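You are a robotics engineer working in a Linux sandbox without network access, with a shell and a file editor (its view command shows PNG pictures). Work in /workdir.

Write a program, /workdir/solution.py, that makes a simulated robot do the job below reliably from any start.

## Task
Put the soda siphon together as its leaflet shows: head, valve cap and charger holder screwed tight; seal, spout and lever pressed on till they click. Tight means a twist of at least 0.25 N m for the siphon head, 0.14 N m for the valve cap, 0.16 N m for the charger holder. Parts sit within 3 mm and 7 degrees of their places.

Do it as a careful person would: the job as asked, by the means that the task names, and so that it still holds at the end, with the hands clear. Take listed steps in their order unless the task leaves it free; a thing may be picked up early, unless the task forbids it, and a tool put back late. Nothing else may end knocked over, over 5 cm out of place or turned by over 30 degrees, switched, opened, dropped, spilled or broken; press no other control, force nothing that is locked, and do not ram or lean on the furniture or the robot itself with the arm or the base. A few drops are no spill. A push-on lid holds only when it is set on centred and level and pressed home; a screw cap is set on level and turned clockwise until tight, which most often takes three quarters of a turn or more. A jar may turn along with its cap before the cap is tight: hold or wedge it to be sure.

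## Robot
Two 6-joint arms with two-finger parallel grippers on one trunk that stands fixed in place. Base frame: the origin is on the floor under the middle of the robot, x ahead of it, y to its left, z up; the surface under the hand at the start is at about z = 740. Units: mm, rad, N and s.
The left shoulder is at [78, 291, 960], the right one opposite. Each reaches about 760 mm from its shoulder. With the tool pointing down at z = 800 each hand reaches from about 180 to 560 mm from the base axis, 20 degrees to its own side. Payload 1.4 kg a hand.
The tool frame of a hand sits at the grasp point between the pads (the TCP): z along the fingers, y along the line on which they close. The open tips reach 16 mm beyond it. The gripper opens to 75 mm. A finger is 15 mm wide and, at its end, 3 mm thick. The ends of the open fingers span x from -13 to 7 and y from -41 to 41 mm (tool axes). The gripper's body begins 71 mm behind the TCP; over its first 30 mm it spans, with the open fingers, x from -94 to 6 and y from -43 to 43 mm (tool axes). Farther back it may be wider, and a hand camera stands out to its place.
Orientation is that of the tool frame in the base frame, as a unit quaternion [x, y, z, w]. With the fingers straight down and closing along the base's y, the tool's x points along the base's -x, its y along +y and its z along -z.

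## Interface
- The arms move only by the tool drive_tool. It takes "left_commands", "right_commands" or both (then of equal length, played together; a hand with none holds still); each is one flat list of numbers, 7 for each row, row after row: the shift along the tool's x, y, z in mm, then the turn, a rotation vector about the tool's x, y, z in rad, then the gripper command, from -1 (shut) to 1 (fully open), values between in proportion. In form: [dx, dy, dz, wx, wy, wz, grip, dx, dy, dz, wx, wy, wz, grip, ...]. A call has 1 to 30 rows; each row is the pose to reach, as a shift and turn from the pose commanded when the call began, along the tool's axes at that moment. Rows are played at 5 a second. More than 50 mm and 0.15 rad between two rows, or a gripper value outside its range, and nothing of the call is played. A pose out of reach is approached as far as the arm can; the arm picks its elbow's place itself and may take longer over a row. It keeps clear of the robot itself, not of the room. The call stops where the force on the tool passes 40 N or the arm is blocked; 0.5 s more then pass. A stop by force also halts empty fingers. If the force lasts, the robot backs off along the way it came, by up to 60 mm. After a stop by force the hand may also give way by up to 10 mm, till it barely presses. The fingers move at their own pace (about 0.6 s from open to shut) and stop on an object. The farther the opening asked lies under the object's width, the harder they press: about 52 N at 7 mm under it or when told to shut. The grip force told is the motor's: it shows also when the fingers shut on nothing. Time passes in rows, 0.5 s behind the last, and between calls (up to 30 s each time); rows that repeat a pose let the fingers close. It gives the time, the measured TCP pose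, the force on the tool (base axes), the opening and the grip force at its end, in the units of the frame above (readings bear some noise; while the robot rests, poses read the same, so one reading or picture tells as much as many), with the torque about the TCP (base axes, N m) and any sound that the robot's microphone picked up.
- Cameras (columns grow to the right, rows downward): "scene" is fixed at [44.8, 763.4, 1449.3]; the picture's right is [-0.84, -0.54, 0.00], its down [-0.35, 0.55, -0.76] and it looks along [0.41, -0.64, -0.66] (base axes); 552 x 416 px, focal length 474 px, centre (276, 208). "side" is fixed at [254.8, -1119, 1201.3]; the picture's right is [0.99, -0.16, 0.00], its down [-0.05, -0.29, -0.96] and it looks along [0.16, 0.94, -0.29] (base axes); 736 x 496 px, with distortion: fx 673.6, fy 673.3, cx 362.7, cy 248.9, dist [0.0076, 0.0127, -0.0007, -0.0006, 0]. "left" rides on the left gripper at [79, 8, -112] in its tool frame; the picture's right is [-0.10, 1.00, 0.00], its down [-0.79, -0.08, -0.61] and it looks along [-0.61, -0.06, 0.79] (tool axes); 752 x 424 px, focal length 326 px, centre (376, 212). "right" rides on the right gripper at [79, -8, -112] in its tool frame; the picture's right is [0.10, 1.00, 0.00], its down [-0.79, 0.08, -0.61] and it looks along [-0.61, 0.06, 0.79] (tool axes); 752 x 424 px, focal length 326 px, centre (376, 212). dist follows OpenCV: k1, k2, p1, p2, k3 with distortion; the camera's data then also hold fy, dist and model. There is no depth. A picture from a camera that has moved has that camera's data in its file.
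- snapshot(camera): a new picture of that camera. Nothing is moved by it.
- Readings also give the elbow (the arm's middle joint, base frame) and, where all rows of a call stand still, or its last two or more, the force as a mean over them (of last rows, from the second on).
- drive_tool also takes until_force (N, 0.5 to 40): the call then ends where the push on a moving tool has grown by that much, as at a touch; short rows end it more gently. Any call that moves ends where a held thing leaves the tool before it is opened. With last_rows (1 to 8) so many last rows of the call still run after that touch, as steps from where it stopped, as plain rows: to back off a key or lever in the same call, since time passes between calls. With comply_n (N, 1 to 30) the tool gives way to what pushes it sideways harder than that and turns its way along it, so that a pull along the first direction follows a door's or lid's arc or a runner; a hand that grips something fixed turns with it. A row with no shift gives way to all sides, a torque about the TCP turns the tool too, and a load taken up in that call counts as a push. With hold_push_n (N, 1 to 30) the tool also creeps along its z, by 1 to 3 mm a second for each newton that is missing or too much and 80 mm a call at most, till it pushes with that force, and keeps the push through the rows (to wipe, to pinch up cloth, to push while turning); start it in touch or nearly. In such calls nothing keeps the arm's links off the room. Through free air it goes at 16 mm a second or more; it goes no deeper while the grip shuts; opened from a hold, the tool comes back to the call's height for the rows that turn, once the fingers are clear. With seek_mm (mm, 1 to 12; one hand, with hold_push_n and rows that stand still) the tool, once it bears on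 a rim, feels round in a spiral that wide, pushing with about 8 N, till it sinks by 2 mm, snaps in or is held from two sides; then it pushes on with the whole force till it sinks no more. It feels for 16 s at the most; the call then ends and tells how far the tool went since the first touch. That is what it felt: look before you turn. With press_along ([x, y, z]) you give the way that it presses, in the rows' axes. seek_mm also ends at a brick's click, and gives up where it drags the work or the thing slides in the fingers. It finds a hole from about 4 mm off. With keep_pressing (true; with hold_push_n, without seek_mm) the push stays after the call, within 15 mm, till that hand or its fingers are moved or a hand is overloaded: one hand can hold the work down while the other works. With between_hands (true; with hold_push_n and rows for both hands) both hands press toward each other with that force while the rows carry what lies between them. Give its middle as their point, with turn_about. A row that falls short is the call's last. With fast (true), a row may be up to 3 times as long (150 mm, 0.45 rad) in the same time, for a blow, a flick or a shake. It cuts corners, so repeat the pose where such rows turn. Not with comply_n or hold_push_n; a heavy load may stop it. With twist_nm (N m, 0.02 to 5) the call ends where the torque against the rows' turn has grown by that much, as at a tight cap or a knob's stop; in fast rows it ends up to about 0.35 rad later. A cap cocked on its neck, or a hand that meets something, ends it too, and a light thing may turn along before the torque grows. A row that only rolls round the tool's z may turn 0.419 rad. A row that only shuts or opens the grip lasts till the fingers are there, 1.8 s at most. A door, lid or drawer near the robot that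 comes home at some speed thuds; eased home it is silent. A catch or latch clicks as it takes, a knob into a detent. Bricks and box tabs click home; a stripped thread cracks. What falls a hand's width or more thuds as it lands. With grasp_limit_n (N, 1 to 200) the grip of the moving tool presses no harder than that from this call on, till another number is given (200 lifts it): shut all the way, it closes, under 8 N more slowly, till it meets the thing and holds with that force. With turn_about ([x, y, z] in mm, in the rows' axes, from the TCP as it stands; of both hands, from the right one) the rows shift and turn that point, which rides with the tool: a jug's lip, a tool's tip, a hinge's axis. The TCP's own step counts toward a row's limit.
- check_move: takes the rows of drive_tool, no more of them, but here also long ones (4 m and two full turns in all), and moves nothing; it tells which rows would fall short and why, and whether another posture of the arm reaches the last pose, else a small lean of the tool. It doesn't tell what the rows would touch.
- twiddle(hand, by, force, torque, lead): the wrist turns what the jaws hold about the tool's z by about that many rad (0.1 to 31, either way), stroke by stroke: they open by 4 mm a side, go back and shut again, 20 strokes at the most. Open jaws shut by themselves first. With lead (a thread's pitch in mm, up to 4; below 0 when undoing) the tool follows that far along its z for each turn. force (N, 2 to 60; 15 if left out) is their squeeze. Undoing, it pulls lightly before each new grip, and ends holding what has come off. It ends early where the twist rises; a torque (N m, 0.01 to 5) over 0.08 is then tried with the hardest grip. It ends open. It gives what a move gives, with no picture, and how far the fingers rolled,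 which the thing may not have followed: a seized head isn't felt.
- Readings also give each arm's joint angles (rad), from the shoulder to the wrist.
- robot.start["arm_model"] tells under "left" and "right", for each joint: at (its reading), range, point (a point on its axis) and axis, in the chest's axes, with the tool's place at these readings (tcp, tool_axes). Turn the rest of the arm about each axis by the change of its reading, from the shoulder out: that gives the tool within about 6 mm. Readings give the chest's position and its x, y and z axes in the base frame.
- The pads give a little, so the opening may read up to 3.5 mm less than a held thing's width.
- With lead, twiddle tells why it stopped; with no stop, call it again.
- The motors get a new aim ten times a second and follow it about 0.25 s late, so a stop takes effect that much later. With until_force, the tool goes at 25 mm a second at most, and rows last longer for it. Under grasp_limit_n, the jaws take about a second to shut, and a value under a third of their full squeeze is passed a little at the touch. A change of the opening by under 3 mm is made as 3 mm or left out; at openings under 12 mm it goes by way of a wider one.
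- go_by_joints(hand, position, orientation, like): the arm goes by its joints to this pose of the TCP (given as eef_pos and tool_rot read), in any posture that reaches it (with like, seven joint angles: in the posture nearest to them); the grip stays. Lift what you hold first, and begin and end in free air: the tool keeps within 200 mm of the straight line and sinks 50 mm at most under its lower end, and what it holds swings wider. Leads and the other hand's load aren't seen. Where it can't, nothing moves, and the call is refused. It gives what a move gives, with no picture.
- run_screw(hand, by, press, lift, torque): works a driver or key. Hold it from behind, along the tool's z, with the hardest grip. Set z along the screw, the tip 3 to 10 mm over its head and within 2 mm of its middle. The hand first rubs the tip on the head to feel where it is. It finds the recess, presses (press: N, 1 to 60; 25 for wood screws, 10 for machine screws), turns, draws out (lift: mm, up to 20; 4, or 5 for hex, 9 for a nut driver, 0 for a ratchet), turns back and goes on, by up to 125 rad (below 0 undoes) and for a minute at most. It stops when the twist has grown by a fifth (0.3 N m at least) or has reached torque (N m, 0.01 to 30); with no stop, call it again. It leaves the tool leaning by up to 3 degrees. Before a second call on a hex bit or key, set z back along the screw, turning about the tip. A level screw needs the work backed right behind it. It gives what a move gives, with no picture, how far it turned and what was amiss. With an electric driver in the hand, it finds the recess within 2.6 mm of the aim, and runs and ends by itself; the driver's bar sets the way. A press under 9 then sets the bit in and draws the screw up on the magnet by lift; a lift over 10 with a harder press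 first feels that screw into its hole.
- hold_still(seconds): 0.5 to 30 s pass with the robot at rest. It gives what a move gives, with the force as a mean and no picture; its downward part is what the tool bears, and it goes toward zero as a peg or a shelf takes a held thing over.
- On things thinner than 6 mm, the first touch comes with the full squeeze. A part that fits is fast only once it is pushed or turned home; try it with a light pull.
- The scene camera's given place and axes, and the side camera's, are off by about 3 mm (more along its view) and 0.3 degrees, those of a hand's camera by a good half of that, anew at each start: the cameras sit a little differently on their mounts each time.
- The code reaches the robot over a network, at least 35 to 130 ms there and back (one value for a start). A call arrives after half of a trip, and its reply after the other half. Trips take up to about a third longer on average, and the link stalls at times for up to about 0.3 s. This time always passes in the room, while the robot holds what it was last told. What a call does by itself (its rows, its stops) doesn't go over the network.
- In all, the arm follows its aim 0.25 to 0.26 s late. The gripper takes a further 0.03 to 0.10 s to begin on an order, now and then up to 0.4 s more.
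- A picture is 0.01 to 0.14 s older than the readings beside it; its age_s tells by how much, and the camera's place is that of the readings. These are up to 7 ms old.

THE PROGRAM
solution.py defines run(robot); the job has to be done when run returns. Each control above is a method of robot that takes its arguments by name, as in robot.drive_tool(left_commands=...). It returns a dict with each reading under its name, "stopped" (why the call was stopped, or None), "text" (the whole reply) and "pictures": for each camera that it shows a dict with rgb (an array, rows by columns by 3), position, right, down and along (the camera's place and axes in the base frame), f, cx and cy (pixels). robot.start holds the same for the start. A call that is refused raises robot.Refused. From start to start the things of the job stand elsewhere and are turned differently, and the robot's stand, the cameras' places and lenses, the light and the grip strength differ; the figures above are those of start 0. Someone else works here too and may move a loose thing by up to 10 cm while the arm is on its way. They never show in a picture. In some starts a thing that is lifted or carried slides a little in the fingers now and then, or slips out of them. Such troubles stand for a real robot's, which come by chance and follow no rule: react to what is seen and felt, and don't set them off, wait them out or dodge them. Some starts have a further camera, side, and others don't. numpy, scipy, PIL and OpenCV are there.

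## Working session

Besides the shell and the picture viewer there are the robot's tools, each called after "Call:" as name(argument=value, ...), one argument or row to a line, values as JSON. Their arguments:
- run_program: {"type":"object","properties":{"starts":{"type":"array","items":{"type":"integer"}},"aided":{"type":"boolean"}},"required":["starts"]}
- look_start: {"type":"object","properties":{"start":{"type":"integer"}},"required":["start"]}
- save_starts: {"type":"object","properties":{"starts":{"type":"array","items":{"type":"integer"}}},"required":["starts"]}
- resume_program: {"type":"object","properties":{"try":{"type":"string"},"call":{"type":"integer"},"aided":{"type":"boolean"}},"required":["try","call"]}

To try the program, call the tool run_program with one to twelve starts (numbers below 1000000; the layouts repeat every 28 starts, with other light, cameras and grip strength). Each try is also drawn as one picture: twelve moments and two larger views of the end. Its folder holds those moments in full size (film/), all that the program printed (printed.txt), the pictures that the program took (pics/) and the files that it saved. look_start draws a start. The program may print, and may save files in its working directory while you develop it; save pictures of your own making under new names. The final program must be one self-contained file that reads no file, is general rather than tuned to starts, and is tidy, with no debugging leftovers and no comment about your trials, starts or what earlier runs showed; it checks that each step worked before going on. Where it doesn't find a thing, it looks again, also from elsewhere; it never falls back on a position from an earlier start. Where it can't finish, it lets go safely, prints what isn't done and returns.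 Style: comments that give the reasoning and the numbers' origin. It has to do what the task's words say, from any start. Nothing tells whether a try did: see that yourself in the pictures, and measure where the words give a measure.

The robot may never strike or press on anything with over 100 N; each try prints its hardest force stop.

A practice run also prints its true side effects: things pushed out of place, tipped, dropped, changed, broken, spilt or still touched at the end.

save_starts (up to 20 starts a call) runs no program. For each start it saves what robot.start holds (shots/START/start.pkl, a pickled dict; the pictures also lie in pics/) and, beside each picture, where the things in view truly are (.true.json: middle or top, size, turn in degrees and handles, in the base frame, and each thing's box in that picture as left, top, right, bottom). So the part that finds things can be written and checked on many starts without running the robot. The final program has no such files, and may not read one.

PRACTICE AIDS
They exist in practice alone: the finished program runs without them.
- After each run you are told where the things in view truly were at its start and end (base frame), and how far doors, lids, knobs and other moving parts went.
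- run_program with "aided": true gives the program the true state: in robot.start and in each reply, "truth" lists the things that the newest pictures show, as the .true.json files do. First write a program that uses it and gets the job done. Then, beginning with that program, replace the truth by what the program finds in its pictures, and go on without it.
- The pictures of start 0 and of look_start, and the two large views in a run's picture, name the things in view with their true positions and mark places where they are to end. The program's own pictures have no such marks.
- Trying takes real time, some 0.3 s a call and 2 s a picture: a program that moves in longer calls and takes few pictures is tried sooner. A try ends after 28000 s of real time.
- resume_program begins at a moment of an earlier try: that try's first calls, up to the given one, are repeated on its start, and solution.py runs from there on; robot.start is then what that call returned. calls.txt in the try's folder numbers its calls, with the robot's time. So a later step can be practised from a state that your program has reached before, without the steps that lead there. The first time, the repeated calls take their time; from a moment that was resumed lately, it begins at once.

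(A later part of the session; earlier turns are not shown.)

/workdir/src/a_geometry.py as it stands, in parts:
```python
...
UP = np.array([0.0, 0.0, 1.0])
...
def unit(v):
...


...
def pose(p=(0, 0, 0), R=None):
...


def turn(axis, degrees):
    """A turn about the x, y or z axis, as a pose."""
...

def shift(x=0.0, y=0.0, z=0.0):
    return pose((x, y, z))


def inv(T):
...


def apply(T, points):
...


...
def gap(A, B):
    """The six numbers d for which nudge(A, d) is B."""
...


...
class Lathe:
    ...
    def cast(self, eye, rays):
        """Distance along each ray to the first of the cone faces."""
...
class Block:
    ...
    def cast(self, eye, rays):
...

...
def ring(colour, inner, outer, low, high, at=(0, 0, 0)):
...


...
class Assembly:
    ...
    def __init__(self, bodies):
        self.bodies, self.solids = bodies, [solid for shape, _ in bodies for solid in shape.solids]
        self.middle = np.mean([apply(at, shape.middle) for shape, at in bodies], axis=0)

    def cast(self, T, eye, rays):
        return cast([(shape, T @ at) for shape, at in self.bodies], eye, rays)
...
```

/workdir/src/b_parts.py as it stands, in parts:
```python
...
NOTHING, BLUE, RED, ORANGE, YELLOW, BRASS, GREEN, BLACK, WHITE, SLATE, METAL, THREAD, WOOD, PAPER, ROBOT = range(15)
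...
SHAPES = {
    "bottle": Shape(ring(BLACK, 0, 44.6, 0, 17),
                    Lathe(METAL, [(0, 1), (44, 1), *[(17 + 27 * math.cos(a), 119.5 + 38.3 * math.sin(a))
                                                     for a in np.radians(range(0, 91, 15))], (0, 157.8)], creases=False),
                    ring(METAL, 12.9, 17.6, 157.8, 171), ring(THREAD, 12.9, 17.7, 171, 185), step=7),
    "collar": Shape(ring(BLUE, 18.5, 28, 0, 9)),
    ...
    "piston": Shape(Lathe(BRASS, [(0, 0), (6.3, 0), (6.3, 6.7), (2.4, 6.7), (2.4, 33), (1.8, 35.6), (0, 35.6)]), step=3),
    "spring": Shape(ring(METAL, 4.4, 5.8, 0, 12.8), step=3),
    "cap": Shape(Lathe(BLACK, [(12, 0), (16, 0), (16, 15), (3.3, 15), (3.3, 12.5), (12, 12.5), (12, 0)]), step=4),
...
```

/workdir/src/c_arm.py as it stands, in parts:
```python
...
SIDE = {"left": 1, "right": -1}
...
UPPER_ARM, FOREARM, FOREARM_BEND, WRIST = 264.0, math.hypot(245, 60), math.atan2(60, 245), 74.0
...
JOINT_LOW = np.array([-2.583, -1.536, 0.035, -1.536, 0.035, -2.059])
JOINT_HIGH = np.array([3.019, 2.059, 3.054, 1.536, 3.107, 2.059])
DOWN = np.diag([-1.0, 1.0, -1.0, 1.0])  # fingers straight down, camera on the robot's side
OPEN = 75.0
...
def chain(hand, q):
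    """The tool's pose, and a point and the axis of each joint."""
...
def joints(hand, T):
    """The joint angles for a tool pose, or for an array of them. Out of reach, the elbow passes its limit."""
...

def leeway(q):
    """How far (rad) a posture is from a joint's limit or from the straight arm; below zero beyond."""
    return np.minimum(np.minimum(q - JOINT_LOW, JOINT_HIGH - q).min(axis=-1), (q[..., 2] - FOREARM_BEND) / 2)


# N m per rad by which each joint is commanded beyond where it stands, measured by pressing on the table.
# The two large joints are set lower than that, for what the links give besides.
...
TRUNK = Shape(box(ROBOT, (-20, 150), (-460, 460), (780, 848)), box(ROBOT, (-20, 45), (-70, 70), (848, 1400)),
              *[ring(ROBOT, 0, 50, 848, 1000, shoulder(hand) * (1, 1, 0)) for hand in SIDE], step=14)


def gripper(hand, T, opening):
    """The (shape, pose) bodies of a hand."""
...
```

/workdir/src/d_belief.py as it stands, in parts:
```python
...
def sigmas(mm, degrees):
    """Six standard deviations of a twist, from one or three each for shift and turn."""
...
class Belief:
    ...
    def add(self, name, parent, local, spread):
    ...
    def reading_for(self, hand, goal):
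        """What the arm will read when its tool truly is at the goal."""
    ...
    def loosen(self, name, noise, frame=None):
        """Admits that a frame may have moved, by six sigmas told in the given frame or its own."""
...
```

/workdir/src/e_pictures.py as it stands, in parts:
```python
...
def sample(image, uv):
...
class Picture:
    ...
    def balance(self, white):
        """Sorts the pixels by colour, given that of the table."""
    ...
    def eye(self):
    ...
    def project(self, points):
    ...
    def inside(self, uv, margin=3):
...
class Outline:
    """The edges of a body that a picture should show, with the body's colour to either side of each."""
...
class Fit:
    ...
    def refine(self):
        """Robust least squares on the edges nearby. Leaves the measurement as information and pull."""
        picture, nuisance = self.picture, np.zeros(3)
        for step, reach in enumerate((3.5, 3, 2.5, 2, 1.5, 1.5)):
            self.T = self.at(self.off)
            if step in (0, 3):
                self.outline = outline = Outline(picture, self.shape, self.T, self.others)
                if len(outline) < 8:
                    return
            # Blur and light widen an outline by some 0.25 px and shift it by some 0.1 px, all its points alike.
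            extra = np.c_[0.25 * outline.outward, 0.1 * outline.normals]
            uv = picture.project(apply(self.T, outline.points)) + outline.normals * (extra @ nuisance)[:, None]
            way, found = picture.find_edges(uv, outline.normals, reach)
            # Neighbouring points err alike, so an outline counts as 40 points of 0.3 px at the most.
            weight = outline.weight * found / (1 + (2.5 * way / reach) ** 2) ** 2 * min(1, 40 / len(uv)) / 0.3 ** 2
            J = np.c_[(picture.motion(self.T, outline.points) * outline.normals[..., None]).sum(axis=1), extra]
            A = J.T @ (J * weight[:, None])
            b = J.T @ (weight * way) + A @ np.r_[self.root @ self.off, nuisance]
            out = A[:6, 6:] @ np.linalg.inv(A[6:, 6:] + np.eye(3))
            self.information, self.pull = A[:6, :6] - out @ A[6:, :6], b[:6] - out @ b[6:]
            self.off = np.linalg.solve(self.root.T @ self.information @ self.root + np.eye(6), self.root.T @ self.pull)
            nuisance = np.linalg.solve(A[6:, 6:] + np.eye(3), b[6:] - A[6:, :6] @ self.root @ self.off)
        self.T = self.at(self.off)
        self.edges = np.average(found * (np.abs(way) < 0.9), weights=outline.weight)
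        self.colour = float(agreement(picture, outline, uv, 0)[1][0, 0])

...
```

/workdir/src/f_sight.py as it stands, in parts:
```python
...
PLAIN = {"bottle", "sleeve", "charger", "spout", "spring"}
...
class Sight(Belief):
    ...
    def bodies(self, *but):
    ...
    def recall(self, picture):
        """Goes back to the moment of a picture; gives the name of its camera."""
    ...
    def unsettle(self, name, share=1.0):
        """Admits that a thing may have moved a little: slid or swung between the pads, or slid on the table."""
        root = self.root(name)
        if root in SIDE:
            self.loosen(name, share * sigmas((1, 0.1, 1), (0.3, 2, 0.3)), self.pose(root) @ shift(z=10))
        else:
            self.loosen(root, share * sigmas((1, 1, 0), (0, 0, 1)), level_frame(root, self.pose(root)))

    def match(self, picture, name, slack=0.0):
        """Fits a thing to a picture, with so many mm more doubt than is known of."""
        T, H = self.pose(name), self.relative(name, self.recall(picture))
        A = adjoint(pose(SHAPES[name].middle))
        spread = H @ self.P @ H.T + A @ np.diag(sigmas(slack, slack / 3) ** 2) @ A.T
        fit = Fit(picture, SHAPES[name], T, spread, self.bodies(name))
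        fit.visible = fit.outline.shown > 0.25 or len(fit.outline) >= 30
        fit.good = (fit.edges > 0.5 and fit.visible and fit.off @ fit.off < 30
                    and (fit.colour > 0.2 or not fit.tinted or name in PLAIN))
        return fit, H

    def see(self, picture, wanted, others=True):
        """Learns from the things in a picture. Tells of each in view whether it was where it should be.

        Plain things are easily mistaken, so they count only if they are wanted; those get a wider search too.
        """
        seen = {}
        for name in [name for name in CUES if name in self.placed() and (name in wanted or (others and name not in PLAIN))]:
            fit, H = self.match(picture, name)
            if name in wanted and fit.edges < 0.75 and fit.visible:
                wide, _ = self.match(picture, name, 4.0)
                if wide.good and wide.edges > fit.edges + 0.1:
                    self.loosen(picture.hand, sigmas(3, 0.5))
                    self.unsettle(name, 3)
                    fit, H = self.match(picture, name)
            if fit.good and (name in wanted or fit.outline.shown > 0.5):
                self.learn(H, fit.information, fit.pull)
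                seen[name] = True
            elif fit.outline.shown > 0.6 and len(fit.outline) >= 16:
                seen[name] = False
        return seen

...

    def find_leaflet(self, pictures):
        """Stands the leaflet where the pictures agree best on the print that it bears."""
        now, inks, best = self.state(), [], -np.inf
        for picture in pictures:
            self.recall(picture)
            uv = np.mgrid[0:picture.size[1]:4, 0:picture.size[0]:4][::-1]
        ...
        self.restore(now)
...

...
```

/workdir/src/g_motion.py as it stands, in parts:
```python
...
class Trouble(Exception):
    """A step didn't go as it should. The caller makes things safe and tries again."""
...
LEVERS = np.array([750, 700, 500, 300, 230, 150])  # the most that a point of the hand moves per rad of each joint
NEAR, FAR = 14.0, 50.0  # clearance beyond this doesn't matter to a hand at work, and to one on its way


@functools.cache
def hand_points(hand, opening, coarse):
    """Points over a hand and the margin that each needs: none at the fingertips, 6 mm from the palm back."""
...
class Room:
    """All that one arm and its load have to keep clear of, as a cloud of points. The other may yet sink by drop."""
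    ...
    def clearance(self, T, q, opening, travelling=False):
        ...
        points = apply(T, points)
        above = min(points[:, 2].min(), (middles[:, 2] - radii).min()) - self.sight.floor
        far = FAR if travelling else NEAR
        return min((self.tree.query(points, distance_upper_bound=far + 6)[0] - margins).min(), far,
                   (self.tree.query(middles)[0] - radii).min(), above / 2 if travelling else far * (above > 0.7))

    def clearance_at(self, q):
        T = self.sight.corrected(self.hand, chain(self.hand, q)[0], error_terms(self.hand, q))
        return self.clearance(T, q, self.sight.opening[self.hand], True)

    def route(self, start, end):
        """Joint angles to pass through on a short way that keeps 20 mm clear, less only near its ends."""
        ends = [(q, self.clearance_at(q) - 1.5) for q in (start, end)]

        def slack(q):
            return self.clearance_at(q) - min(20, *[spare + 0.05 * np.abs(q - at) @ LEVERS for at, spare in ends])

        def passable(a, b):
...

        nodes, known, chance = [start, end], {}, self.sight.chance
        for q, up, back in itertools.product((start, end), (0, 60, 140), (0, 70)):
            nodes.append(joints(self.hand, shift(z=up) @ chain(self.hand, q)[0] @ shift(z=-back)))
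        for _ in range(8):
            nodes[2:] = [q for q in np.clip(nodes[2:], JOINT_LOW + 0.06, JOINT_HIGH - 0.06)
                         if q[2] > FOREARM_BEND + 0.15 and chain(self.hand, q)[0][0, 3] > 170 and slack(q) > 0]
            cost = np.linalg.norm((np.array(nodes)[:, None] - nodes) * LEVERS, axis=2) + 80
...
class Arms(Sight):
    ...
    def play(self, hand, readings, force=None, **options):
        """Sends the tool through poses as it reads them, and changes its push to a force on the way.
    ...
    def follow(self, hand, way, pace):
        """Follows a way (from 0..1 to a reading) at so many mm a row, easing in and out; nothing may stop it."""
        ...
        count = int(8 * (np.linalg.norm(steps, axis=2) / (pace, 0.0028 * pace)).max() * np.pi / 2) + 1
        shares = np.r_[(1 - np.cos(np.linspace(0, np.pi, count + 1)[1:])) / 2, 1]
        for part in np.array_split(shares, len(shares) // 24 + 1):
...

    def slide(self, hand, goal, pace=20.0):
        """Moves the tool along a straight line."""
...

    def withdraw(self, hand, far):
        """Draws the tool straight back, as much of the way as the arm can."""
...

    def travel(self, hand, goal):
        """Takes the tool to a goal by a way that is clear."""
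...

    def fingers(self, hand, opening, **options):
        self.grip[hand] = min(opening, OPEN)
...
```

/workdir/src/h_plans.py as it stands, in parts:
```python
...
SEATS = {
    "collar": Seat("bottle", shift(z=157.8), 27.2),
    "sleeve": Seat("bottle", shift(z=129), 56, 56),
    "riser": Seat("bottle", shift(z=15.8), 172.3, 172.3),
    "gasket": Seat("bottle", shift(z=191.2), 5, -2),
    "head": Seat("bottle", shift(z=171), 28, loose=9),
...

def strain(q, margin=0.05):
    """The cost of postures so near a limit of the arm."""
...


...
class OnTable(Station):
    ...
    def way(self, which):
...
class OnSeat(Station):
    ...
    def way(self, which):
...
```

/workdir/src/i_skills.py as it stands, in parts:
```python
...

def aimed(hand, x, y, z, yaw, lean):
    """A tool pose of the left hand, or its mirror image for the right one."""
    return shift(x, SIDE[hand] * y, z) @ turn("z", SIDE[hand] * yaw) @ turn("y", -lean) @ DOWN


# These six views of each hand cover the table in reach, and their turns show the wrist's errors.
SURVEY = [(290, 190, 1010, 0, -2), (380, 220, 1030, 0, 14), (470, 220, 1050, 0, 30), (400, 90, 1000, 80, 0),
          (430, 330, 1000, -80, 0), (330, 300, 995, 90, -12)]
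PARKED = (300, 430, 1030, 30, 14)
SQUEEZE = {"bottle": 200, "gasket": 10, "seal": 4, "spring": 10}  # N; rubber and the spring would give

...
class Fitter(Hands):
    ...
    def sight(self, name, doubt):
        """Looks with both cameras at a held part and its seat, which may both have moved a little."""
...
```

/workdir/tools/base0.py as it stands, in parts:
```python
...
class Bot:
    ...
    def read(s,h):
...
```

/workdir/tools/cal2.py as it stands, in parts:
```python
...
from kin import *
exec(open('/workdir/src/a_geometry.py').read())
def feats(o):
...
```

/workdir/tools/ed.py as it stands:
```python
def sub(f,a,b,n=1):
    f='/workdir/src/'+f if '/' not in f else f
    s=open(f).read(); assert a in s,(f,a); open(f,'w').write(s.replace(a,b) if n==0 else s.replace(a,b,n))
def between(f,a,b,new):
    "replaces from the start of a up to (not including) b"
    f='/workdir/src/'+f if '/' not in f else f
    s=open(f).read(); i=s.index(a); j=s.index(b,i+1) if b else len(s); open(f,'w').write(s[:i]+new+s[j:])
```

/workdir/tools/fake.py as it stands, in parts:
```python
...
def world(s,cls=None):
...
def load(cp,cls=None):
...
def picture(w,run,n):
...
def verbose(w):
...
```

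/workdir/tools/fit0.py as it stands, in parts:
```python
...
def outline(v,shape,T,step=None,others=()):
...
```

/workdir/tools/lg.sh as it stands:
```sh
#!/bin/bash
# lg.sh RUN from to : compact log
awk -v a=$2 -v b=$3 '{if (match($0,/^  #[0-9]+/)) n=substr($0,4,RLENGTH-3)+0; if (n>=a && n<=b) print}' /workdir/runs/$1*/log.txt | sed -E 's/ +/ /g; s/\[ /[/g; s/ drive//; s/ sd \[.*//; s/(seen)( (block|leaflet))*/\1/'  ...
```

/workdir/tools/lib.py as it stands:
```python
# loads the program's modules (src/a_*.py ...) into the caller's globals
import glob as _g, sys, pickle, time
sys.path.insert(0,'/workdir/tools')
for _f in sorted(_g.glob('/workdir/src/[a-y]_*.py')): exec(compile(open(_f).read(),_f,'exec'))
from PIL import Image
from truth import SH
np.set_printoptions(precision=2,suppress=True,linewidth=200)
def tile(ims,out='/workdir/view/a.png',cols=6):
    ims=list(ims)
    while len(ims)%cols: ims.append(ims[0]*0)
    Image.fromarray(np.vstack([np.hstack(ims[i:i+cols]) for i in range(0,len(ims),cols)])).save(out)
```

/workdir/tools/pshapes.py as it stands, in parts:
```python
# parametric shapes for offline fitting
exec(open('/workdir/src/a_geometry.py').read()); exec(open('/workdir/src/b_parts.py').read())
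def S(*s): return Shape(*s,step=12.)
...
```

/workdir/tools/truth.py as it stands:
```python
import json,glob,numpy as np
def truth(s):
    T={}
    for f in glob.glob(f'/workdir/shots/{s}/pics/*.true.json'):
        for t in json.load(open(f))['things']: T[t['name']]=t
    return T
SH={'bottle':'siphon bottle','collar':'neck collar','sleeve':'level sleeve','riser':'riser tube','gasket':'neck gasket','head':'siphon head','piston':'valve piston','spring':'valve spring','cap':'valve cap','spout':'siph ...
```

```bash
cd /workdir && export OPENBLAS_NUM_THREADS=1 && cat > /tmp/t1.py <<'E'
exec(open('/workdir/tools/fake.py').read())
w=load('045_start2894/79_insert_collar'); verbose(w)
w.unsettle('collar',1.5); w.unsettle('bottle',.75)
for n in (80,81):
    p=picture(w,'045_start2894',n); print(w.see(p,['collar','bottle']))
    o=Outline(p,SHAPES['collar'],w.pose('collar'),w.bodies('collar'))
    uv=(o.uv[:,None]+o.normals[:,None]*np.array([-2.5,2.5])[:,None])[o.sides==BLUE].astype(int)
    hsv=cv2.cvtColor(p.smooth/np.float32(np.median(w.whites[p.hand],axis=0)),cv2.COLOR_RGB2HSV)
    print(np.percentile(hsv[uv[:,1],uv[:,0]],[10,30,50,70,90],axis=0))
E
python /tmp/t1.py | grep -v 'match.* \(head\|gasket\|block\|riser\|holder\|seal\|cap\|lever\|piston\) '; tools/lg.sh 045_start2894 137 260 200 | grep -v '^ #[0-9]* [0-9.]* [lr] n' | cut -c1-150 | head -50
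```

```text
  match left collar 0.0 n 187 shown 0.91 edges 0.97 col 0.31 off2 1.9 True [ 2.71  0.96  2.4   0.04 -0.04 -0.06]
  match left bottle 0.0 n 219 shown 0.60 edges 0.84 col 0.00 off2 3.9 True [-1.05  1.08  0.86 -0.03  0.16 -0.1 ]
{'head': True, 'collar': True, 'gasket': True, 'block': True, 'holder': True, 'bottle': True, 'cap': True}
[[215.79   0.18   0.11]
 [222.88   0.31   0.16]
 [226.42   0.42   0.24]
 [231.98   0.49   0.31]
 [250.2    0.59   0.42]]
  match right collar 0.0 n 186 shown 0.84 edges 0.73 col 0.08 off2 4.6 False [ 3.73 -0.66 -1.24 -0.11 -0.11  0.34]
  match right collar 4.0 n 186 shown 0.84 edges 0.76 col 0.06 off2 1.1 False [ 3.42 -0.33 -2.08  0.48  0.46  0.09]
  match right bottle 0.0 n 122 shown 0.37 edges 0.53 col 0.00 off2 1.4 True [-0.21 -0.78  0.54 -0.01  0.02  0.03]
  match right bottle 4.0 n 123 shown 0.37 edges 0.56 col 0.00 off2 0.2 True [-0.57 -0.29  1.5   0.26  0.24  0.01]
{'collar': False, 'gasket': True, 'block': True, 'riser': True, 'bottle': True, 'lever': True}
[[ 21.25   0.07   0.15]
 [221.46   0.1    0.3 ]
 [225.23   0.27   0.33]
 [270.19   0.36   0.51]
 [333.93   0.48   0.68]]
>> recover
CHECKPOINT 137_mount_collar 137
>> mount collar
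>> carry collar
CHECKPOINT 143_insert_collar 143
>> insert collar
 #144 look l seen hea gas blo hol BOTTLE cap | MISSED COLLAR | collar rel [-3.78 0.21 39.45 0.8 -0.08]
 #145 look r seen hea COLLAR gas blo ris BOTTLE sea lev pis | collar rel [-5.77 0.01 39.73 22.2 2.67]
 #149 look l seen COLLAR hol BOTTLE | collar rel [0.6 0.88 34.79 0.59 -0.64]
 #150 look r seen hea COLLAR gas blo ris BOTTLE sea lev pis | collar rel [1.86 1.1 34.67 0.64 -0.58]
PECK collar True aim [0. 0.] from [-0.09 -0.04 28.51 0.35 -0.21] to [0.49 -0.01 0.23 0.09 0.03]
 #168 look l seen blo hol BOTTLE | collar rel [-0.16 -1.08 0.25 0.17 0.02]
 #169 look r seen hea COLLAR gas blo ris BOTTLE sea lev pis | collar rel [-0.26 -1.04 0.45 2. 0.25]
>> release collar
>> sits collar
 #172 look l seen COLLAR blo hol BOTTLE 
 #173 look r seen hea COLLAR gas blo ris BOTTLE sea lev pis 
<< sits True False
<< release collar [-0.2 -1. -0.2 -0.2 0.1] yaw 1.2 {'collar': ([340.0, 48.0, 902.0], [898.0, 907.0], 0, 94.0), 'head': ([610.0, -16.0, 771.0], [740.0,
CHECKPOINT 173_mount_sleeve 173
>> mount sleeve
>> orient sleeve
>> pick sleeve
 #180 look l seen hea gas ris cap SLEEVE 
 #182 look l seen hea gas ris SLEEVE 
 #192 look l seen hea gas ris SLEEVE | sleeve rel [177.04 295.81 -106.47 0.42 0.25]
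>> carry sleeve
CHECKPOINT 195_insert_sleeve 195
>> insert sleeve
 #196 look l seen hea hol BOTTLE cap lev SLEEVE | sleeve rel [-0.88 1.9 71.17 0.19 -0.2 ]
 #197 look r seen hea col hol BOTTLE sea cap lev SLEEVE | sleeve rel [-0.78 1.44 70.67 0.23 -0.11]
 #200 look l seen hea hol BOTTLE cap lev SLEEVE | sleeve rel [-0.56 -0.08 59.6 -0.17 -0.22]
 #201 look r seen hea col hol BOTTLE sea cap lev SLEEVE | sleeve rel [-0.54 -0.3 59.21 -0.1 -0.33]
PECK sleeve False aim [0. 0.] from [0.07 0.31 58.42 0.16 0.07] to [0.91 -0.24 55.28 -0.23 0.55]
PECK sleeve False aim [-0.18 0.17] from [-0. 0.15 57.07 -0.06 -0.09] to [2.84 -4.04 54.18 -0.54 0.95]
PECK sleeve False aim [0.03 -0.35] from [0.13 -0.53 57.02 0.54 -0.87] to [4.04 -7.3 53.21 -0.49 0.79]
PECK sleeve False aim [0.26 0.34] from [-0.7 0.94 55.49 1.76 -1.99] to [7.84 -13.23 49.65 -0.11 1.01]
PECK sleeve False aim [-0.49 -0.09] from [0.79 -1.75 53.17 -0.56 -0.71] to [-8.75 7.76 10.92 1.5 -2.92]
 #251 look l seen hea hol cap lev | MISSED SLEEVE | sleeve rel [-8.3 5.99 12.2 1.72 -1.23]
 #252 look r seen hea col hol BOTTLE sea cap lev | sleeve rel [-9.23 5.62 12.2 1.71 -1.22]
 #253 look l seen hea hol cap lev | MISSED SLEEVE | sleeve rel [-9.25 5.51 12.27 1.71 -1.24]
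 #254 look r seen hea col hol BOTTLE sea cap lev | sleeve rel [-9.25 5.49 12.3 1.71 -1.25]
!! insert the sleeve has turned in the fingers
!! mount the sleeve has turned in the fingers
>> back_off
>> recover
>> seek sleeve
>> inspect sleeve
```

```bash
cd /workdir && rm -rf /tmp/src_bak7 && cp -r src /tmp/src_bak7 && cat > /tmp/e1.py <<'E'
exec(open('/workdir/tools/ed.py').read())
# ---- arm
between('c_arm.py','def leeway(q):','# N m per rad','''def outreach(q):
    """How far the wrist is from the first joint's axis, near which the arm would have to swing round."""
    _, q2, q3, q4, _, _ = np.moveaxis(q, -1, 0)
    return 20 + UPPER_ARM * np.sin(q2) + FOREARM * np.sin(q2 + q3 - FOREARM_BEND) + WRIST * np.sin(q2 + q3 + q4)


def leeway(q):
    """How far (rad) a posture is from a joint's limit, the straight arm or the first axis; below zero beyond."""
    return np.min([np.minimum(q - JOINT_LOW, JOINT_HIGH - q).min(axis=-1), (q[..., 2] - FOREARM_BEND) / 2,
                   (outreach(q) - 85) / 200], axis=0)


''')
sub('c_arm.py','''for hand in SIDE], step=14)
''','''for hand in SIDE], step=14)
TRUNK_TREE = cKDTree(TRUNK.skin)
''')
# ---- room
sub('g_motion.py','''        far = FAR if travelling else NEAR
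        return min((self.tree.query(points, distance_upper_bound=far + 6)[0] - margins).min(), far,
''','''        far = FAR if travelling else NEAR
        if points[:, 0].min() < 220:
            # The robot goes by its readings, and keeps some 20 mm between its trunk and the hand as if that were open.
            read = apply(chain(self.hand, q)[0], hand_points(self.hand, OPEN, True)[0])
            far = min(far, TRUNK_TREE.query(read, distance_upper_bound=far + 20)[0].min() - 20)
        return min((self.tree.query(points, distance_upper_bound=FAR + 6 if travelling else NEAR + 6)[0] - margins).min(), far,
''')
between('g_motion.py','        above = min(points[:, 2].min()','    def clearance_at','''        above, far = min(points[:, 2].min(), (middles[:, 2] - radii).min()) - self.sight.floor, FAR if travelling else NEAR
        gaps = [far, (self.tree.query(points, distance_upper_bound=far + 6)[0] - margins).min(),
                (self.tree.query(middles)[0] - radii).min(), above / 2 if travelling else far * (above > 0.7)]
        if points[:, 0].min() < 220 + far:
            # The robot goes by its readings, and keeps some 20 mm between its trunk and the hand as if that were open.
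            read = apply(chain(self.hand, q)[0], hand_points(self.hand, OPEN, True)[0])
            gaps.append(TRUNK_TREE.query(read, distance_upper_bound=far + 20)[0].min() - 20)
        return min(gaps)

''')
sub('g_motion.py','''            return self.clearance_at(q) - min(20, *[spare + 0.05 * np.abs(q - at) @ LEVERS for at, spare in ends])
''','''            needed = min(20, *[spare + 0.05 * np.abs(q - at) @ LEVERS for at, spare in ends])
            return min(self.clearance_at(q) - needed, outreach(q) - inmost)
''')
sub('g_motion.py','''for q in (start, end)]

        def slack''','''for q in (start, end)]
        inmost = min(100, outreach(start) - 10, outreach(end) - 10)

        def slack''')
sub('g_motion.py','''        nodes, known, chance = [start, end], {}, self.sight.chance
        for q, up, back in itertools.product((start, end), (0, 60, 140), (0, 70)):''','''        nodes, known, chance = [start, end, joints(self.hand, aimed(self.hand, *PARKED))], {}, self.sight.chance
        for q, up, back in itertools.product((start, end), (0, 60, 140), (0, 30, 70)):''')
sub('g_motion.py','''            nodes[2:] = [q for q in np.clip(nodes[2:], JOINT_LOW + 0.06, JOINT_HIGH - 0.06)
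''','''            # The wrist's joints may meet their stops 0.1 rad before their readings do.
            nodes[2:] = [q for q in np.clip(nodes[2:], JOINT_LOW + 0.14, JOINT_HIGH - 0.14)
''')
sub('g_motion.py','''@functools.cache
def hand_points''','''def aimed(hand, x, y, z, yaw, lean):
    """A tool pose of the left hand, or its mirror image for the right one."""
    return shift(x, SIDE[hand] * y, z) @ turn("z", SIDE[hand] * yaw) @ turn("y", -lean) @ DOWN


@functools.cache
def hand_points''')
sub('g_motion.py','''and to one on its way
''','''and to one on its way
PARKED = (300, 430, 1030, 30, 14)
''')
between('i_skills.py','def aimed(','# These six views','')
sub('i_skills.py','PARKED = (300, 430, 1030, 30, 14)\n','')
between('g_motion.py','        shares = np.r_[(1 - np.cos','    def slide(','''        shares = np.r_[(1 - np.cos(np.linspace(0, np.pi, count + 1))) / 2, 1]
        for rows in np.array_split(np.arange(1, len(shares)), len(shares) // 24 + 1):
            poses = np.array([way(share) for share in shares[rows[0] - 1:rows[-1] + 1]])
            reply = self.play(hand, poses[1:])
            if reply["stopped"]:
                raise Trouble(f"the {hand} arm was stopped")
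            if np.linalg.norm(gap(self.read[hand], poses[-1])[:3]) > 25:
                # The soft wrist may be held back by centimetres without a stop; the rows are then taken back.
                if "out of reach" not in reply["text"]:
                    self.play(hand, self.read[hand] @ inv(poses[-1]) @ poses[-2::-1])
                raise Trouble(f"the {hand} arm was held back")

''')
between('g_motion.py','    def travel(','    def fingers(','''    def travel(self, hand, goal, opening=None):
        """Takes the tool to a goal by a way that is clear. The fingers narrow before they go, and widen after."""
        end, room = joints(hand, self.reading_for(hand, goal)), Room(self, hand)
        if leeway(end) < -0.02:
            raise Trouble(f"the {hand} arm can't reach where it should")
        here, behind = (room.clearance_at(joints(hand, self.read[hand] @ shift(z=-back))) for back in (0, 35))
        if not len(room.load) and here < 8 and behind > here + 3:
            self.withdraw(hand, 35)
        if opening and opening < self.grip[hand] - 3:
            self.fingers(hand, opening)
        for b in room.route(joints(hand, self.read[hand]), end)[1:]:
            a = joints(hand, self.read[hand])
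            self.follow(hand, lambda share: chain(hand, a + (b - a) * share)[0], 40.0)
        if opening and opening > self.grip[hand] + 3:
            self.fingers(hand, opening)

''')
E
python /tmp/e1.py; grep -h -o -E "'[^']*(out of reach|would meet|can't)[^']*'" runs/04[25]*/log.txt | sed -E 's/[0-9.-]+/N/g' | sort | uniq -c | sort -rn | head; tail -qn1 runs/045*/printed.txt; grep -h '^time' runs/045*/printed.txt
```

```text
     72 'left hand out of reach, approached as far as the arm can: row N (row N: the arm would meet the other arm; short by N mm and N rad)'
     28 'right hand out of reach, approached as far as the arm can: row N (row N: joint N, N at its end (N is at the shoulder); short by N mm and N rad)'
      4 'left hand out of reach, approached as far as the arm can: row N (row N: joint N at its end (N is at the shoulder); short by N mm and N rad)'
      1 'right hand out of reach, approached as far as the arm can: row N (row N: joint N at its end (N is at the shoulder); short by N mm and N rad)'
      1 'left hand out of reach, approached as far as the arm can: row N (row N: the arm is stretched; short by N mm and N rad)'
time 1686.5 calls 991
time 2880.3 calls 1770
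time 171.1 calls 75
time 1161.3 calls 704
time 1851.7 calls 942
time 2462.3 calls 1376
time 2040.8 calls 1379
time 1202.1 calls 713
time 2199.1 calls 1409
time 1010.5 calls 471
time 1686.5 calls 991
time 2880.3 calls 1770
time 171.1 calls 75
time 1161.3 calls 704
time 1851.7 calls 942
time 2462.3 calls 1376
time 2040.8 calls 1379
time 1202.1 calls 713
time 2199.1 calls 1409
time 1010.5 calls 471
```

```bash
cd /workdir && grep -c "meet the other" runs/04[25]*/log.txt | grep -v ':0' ; cat > /tmp/e2.py <<'E'
exec(open('/workdir/tools/ed.py').read())
# ---- vision
sub('a_geometry.py','''        self.middle = np.mean([apply(at, shape.middle) for shape, at in bodies], axis=0)
''','''        self.middle = np.mean([apply(at, shape.middle) for shape, at in bodies], axis=0)
        self.radius = max(shape.radius for shape, _ in bodies)
''')
sub('e_pictures.py','self.picture, np.zeros(3)','self.picture, np.zeros(4)')
between('e_pictures.py','            # Blur and light widen','            way, found','''            # Blur and light widen an outline by some 0.25 px and shift it by some 0.1 px, all its points alike.
            # The shape's size is known only to 0.6 mm, so it tells little about the distance.
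            grown = ((outline.uv - outline.uv.mean(axis=0)) * outline.normals).sum(axis=1) / self.shape.radius
            extra = np.c_[0.25 * outline.outward, 0.1 * outline.normals, 0.6 * grown]
            uv = picture.project(apply(self.T, outline.points)) + outline.normals * (extra @ nuisance)[:, None]
''')
sub('e_pictures.py','A[6:, 6:] + np.eye(3)','A[6:, 6:] + np.eye(4)',0)
sub('b_parts.py','ring(METAL, 4.4, 5.8, 0, 12.8)','ring(METAL, 4.4, 5.6, 0, 12.8)')
sub('f_sight.py','share * sigmas((1, 0.1, 1), (0.3, 2, 0.3))','share * sigmas((1, 0.15, 1), (0.8, 2, 0.8))')
sub('f_sight.py','''        fit.good = (fit.edges > 0.5 and fit.visible and fit.off @ fit.off < 30
                    and (fit.colour > 0.2 or not fit.tinted or name in PLAIN))
''','''        # In the hand's shadow a colour may be lost, and the edges alone have to convince.
        coloured = fit.colour > 0.2 or not fit.tinted or name in PLAIN
        fit.good = fit.edges > (0.5 if coloured else 0.68) and fit.visible and fit.off @ fit.off < 30
''')
sub('f_sight.py','(name in wanted or fit.outline.shown > 0.5)','(name in wanted or self.parent[name] or fit.outline.shown > 0.5)')
sub('f_sight.py','''    def find_leaflet(''','''    def find_spring(self, pictures):
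        """Whether the spring is in its tower or on the rim; None if that is out of view.

        Inside, its top coil is a pale ring in the dark bore. On the rim, it hides the brass behind it.
        """
        shares = []
        for radius, height in ((5.1, 61), (9, 62)):
            points, pale = apply(self.pose("head"), radius * spins(10)[:, :3, 0] + height * UP), []
            for picture in pictures:
                self.recall(picture)
                uv, rays = picture.project(points), points - picture.eye
                free = cast(self.bodies("spring"), picture.eye, unit(rays))[0] > np.linalg.norm(rays, axis=1) - 1.5
                pale.extend(sample(np.float32(picture.pale), uv[None])[0][free & picture.inside(uv)])
            if len(pale) < 10:
                return None
            shares.append(np.mean(pale))
        if shares[1] > 0.12:
            before, self.local["spring"] = self.local["spring"], shift(z=62)
            if max(self.match(picture, "spring", 1.5)[0].edges for picture in pictures) > 0.6:
                self.loosen("spring", sigmas(1.5, 3))
                return True
            self.local["spring"] = before
        return shares[0] > 0.3

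    def find_leaflet(''')
between('h_plans.py','@functools.cache\ndef spins(','def strain','')
sub('a_geometry.py','''def shift(x=0.0''','''@functools.cache
def spins(step):
    return np.array([turn("z", degrees) for degrees in range(0, 360, step)])


def shift(x=0.0''')
E
python /tmp/e2.py; cat tools/lib.py; cat > /tmp/t2.py <<'E'
exec(open('/workdir/tools/fake.py').read())
import glob
def at(run,n):
    d=glob.glob(f'/workdir/runs/{run}*')[0]; hand,T,P,G,seen,T0,before,white=pickle.load(open(f'{d}/o{n:04d}.pkl','rb'))
    w=world(0); w.parent={k:v for k,v in w.parent.items() if k not in SHAPES}
    for m in P: w.add(m,None,P[m],np.diag(sigmas(.3,.3)**2))
    w.add('spring','head',SEATS['spring'].T,np.diag(sigmas(.7,1.5)**2))
    w.bodies=lambda *but:[(SHAPES[m],w.pose(m)) for m in P if m not in but]+[b for h in G for b in gripper(h,*G[h])]
    p=Picture(dict(rgb=np.array(Image.open(f'{d}/r{n:04d}.png').convert('RGB')),f=326.2,cx=376,cy=212),T); p.balance(white); p.hand=hand
    w.add('cam',None,T,np.zeros((6,6))); w.recall=lambda p:'cam'
    return w,p
for kind,run,ns in [('seated','042_start2818',(831,855)),('seated','042_start2820',(1737,1762)),('seated','045_start2890',(860,861)),('empty','042_start2861',(725,768)),('rim','045_start2891',(792,793)),('rim','045_start2893',(830,831))]:
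    for n in ns:
        try: w,p=at(run,n)
        except FileNotFoundError: continue
        r=w.find_spring([p]); h=w.local['spring'][2,3]; w.local['spring']=shift(z=62); f=w.match(p,'spring',1.5)[0]
        print(kind,run,n,r,h,'rim fit %.2f'%f.edges,len(f.outline))
E
export OPENBLAS_NUM_THREADS=1; python /tmp/t2.py
```

```text
runs/042_start2820/log.txt:72
# loads the program's modules (src/a_*.py ...) into the caller's globals
import glob as _g, sys, pickle, time
sys.path.insert(0,'/workdir/tools')
for _f in sorted(_g.glob('/workdir/src/[a-y]_*.py')): exec(compile(open(_f).read(),_f,'exec'))
from PIL import Image
from truth import SH
np.set_printoptions(precision=2,suppress=True,linewidth=200)
def tile(ims,out='/workdir/view/a.png',cols=6):
    ims=list(ims)
    while len(ims)%cols: ims.append(ims[0]*0)
    Image.fromarray(np.vstack([np.hstack(ims[i:i+cols]) for i in range(0,len(ims),cols)])).save(out)
seated 042_start2818 831 True 47.5 rim fit 0.31 51
seated 042_start2818 855 False 47.5 rim fit 0.44 22
seated 042_start2820 1737 False 47.5 rim fit 0.48 45
seated 042_start2820 1762 False 47.5 rim fit 0.02 9
seated 045_start2890 860 True 47.5 rim fit 0.90 55
seated 045_start2890 861 True 47.5 rim fit 0.53 58
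empty 042_start2861 725 False 47.5 rim fit 0.48 71
empty 042_start2861 768 False 47.5 rim fit 0.30 20
rim 045_start2891 792 True 47.5 rim fit 0.84 44
rim 045_start2893 830 True 62.0 rim fit 0.76 53
rim 045_start2893 831 False 47.5 rim fit 0.51 49
```

```bash
cd /workdir && export OPENBLAS_NUM_THREADS=1; cat >> /tmp/t2.py <<'E'
ims=[]
for kind,run,ns in [('seated','042_start2818',(831,855)),('seated','042_start2820',(1737,1762)),('seated','045_start2890',(860,861)),('empty','042_start2861',(725,768)),('rim','045_start2891',(792,)),('rim','045_start2893',(830,831))]:
    for n in ns:
        w,p=at(run,n); K=240; W=apply(w.pose('head'),(0,0,64)); c=p.project(W); k=K/45*apply(inv(p.T),W)[2]/326
        up=p.project(W+UP)-c; ang=math.atan2(up[0],-up[1]); R=k*np.array([[math.cos(ang),math.sin(ang)],[-math.sin(ang),math.cos(ang)]]); M=np.c_[R,K/2-R@c]
        im=cv2.warpAffine(p.rgb,M,(K,K),flags=cv2.INTER_CUBIC); im=(255*(im/255.)**.7).astype(np.uint8); sh=[]
        for radius,height in ((5.1,61),(9,62)):
            P=apply(w.pose('head'),radius*spins(10)[:,:3,0]+height*UP); rays=P-p.eye; free=cast(w.bodies('spring'),p.eye,unit(rays))[0]>np.linalg.norm(rays,axis=1)-1.5
            v=sample(np.float32(p.pale),p.project(P)[None])[0]; sh.append(v[free].mean())
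            for q,x in zip((p.project(P)@R.T+M[:,2])[free],v[free]): cv2.circle(im,(int(q[0]*16),int(q[1]*16)),18,(0,255,0) if x>.5 else (255,0,255),-1,cv2.LINE_AA,4)
        cv2.putText(im,f'{kind} {n} {sh[0]:.2f} {sh[1]:.2f}',(3,14),0,.5,(255,255,0),1); ims.append(im)
tile(ims)
E
rm -f view/a.png; python /tmp/t2.py >/dev/null
```

```text
(no output)
```

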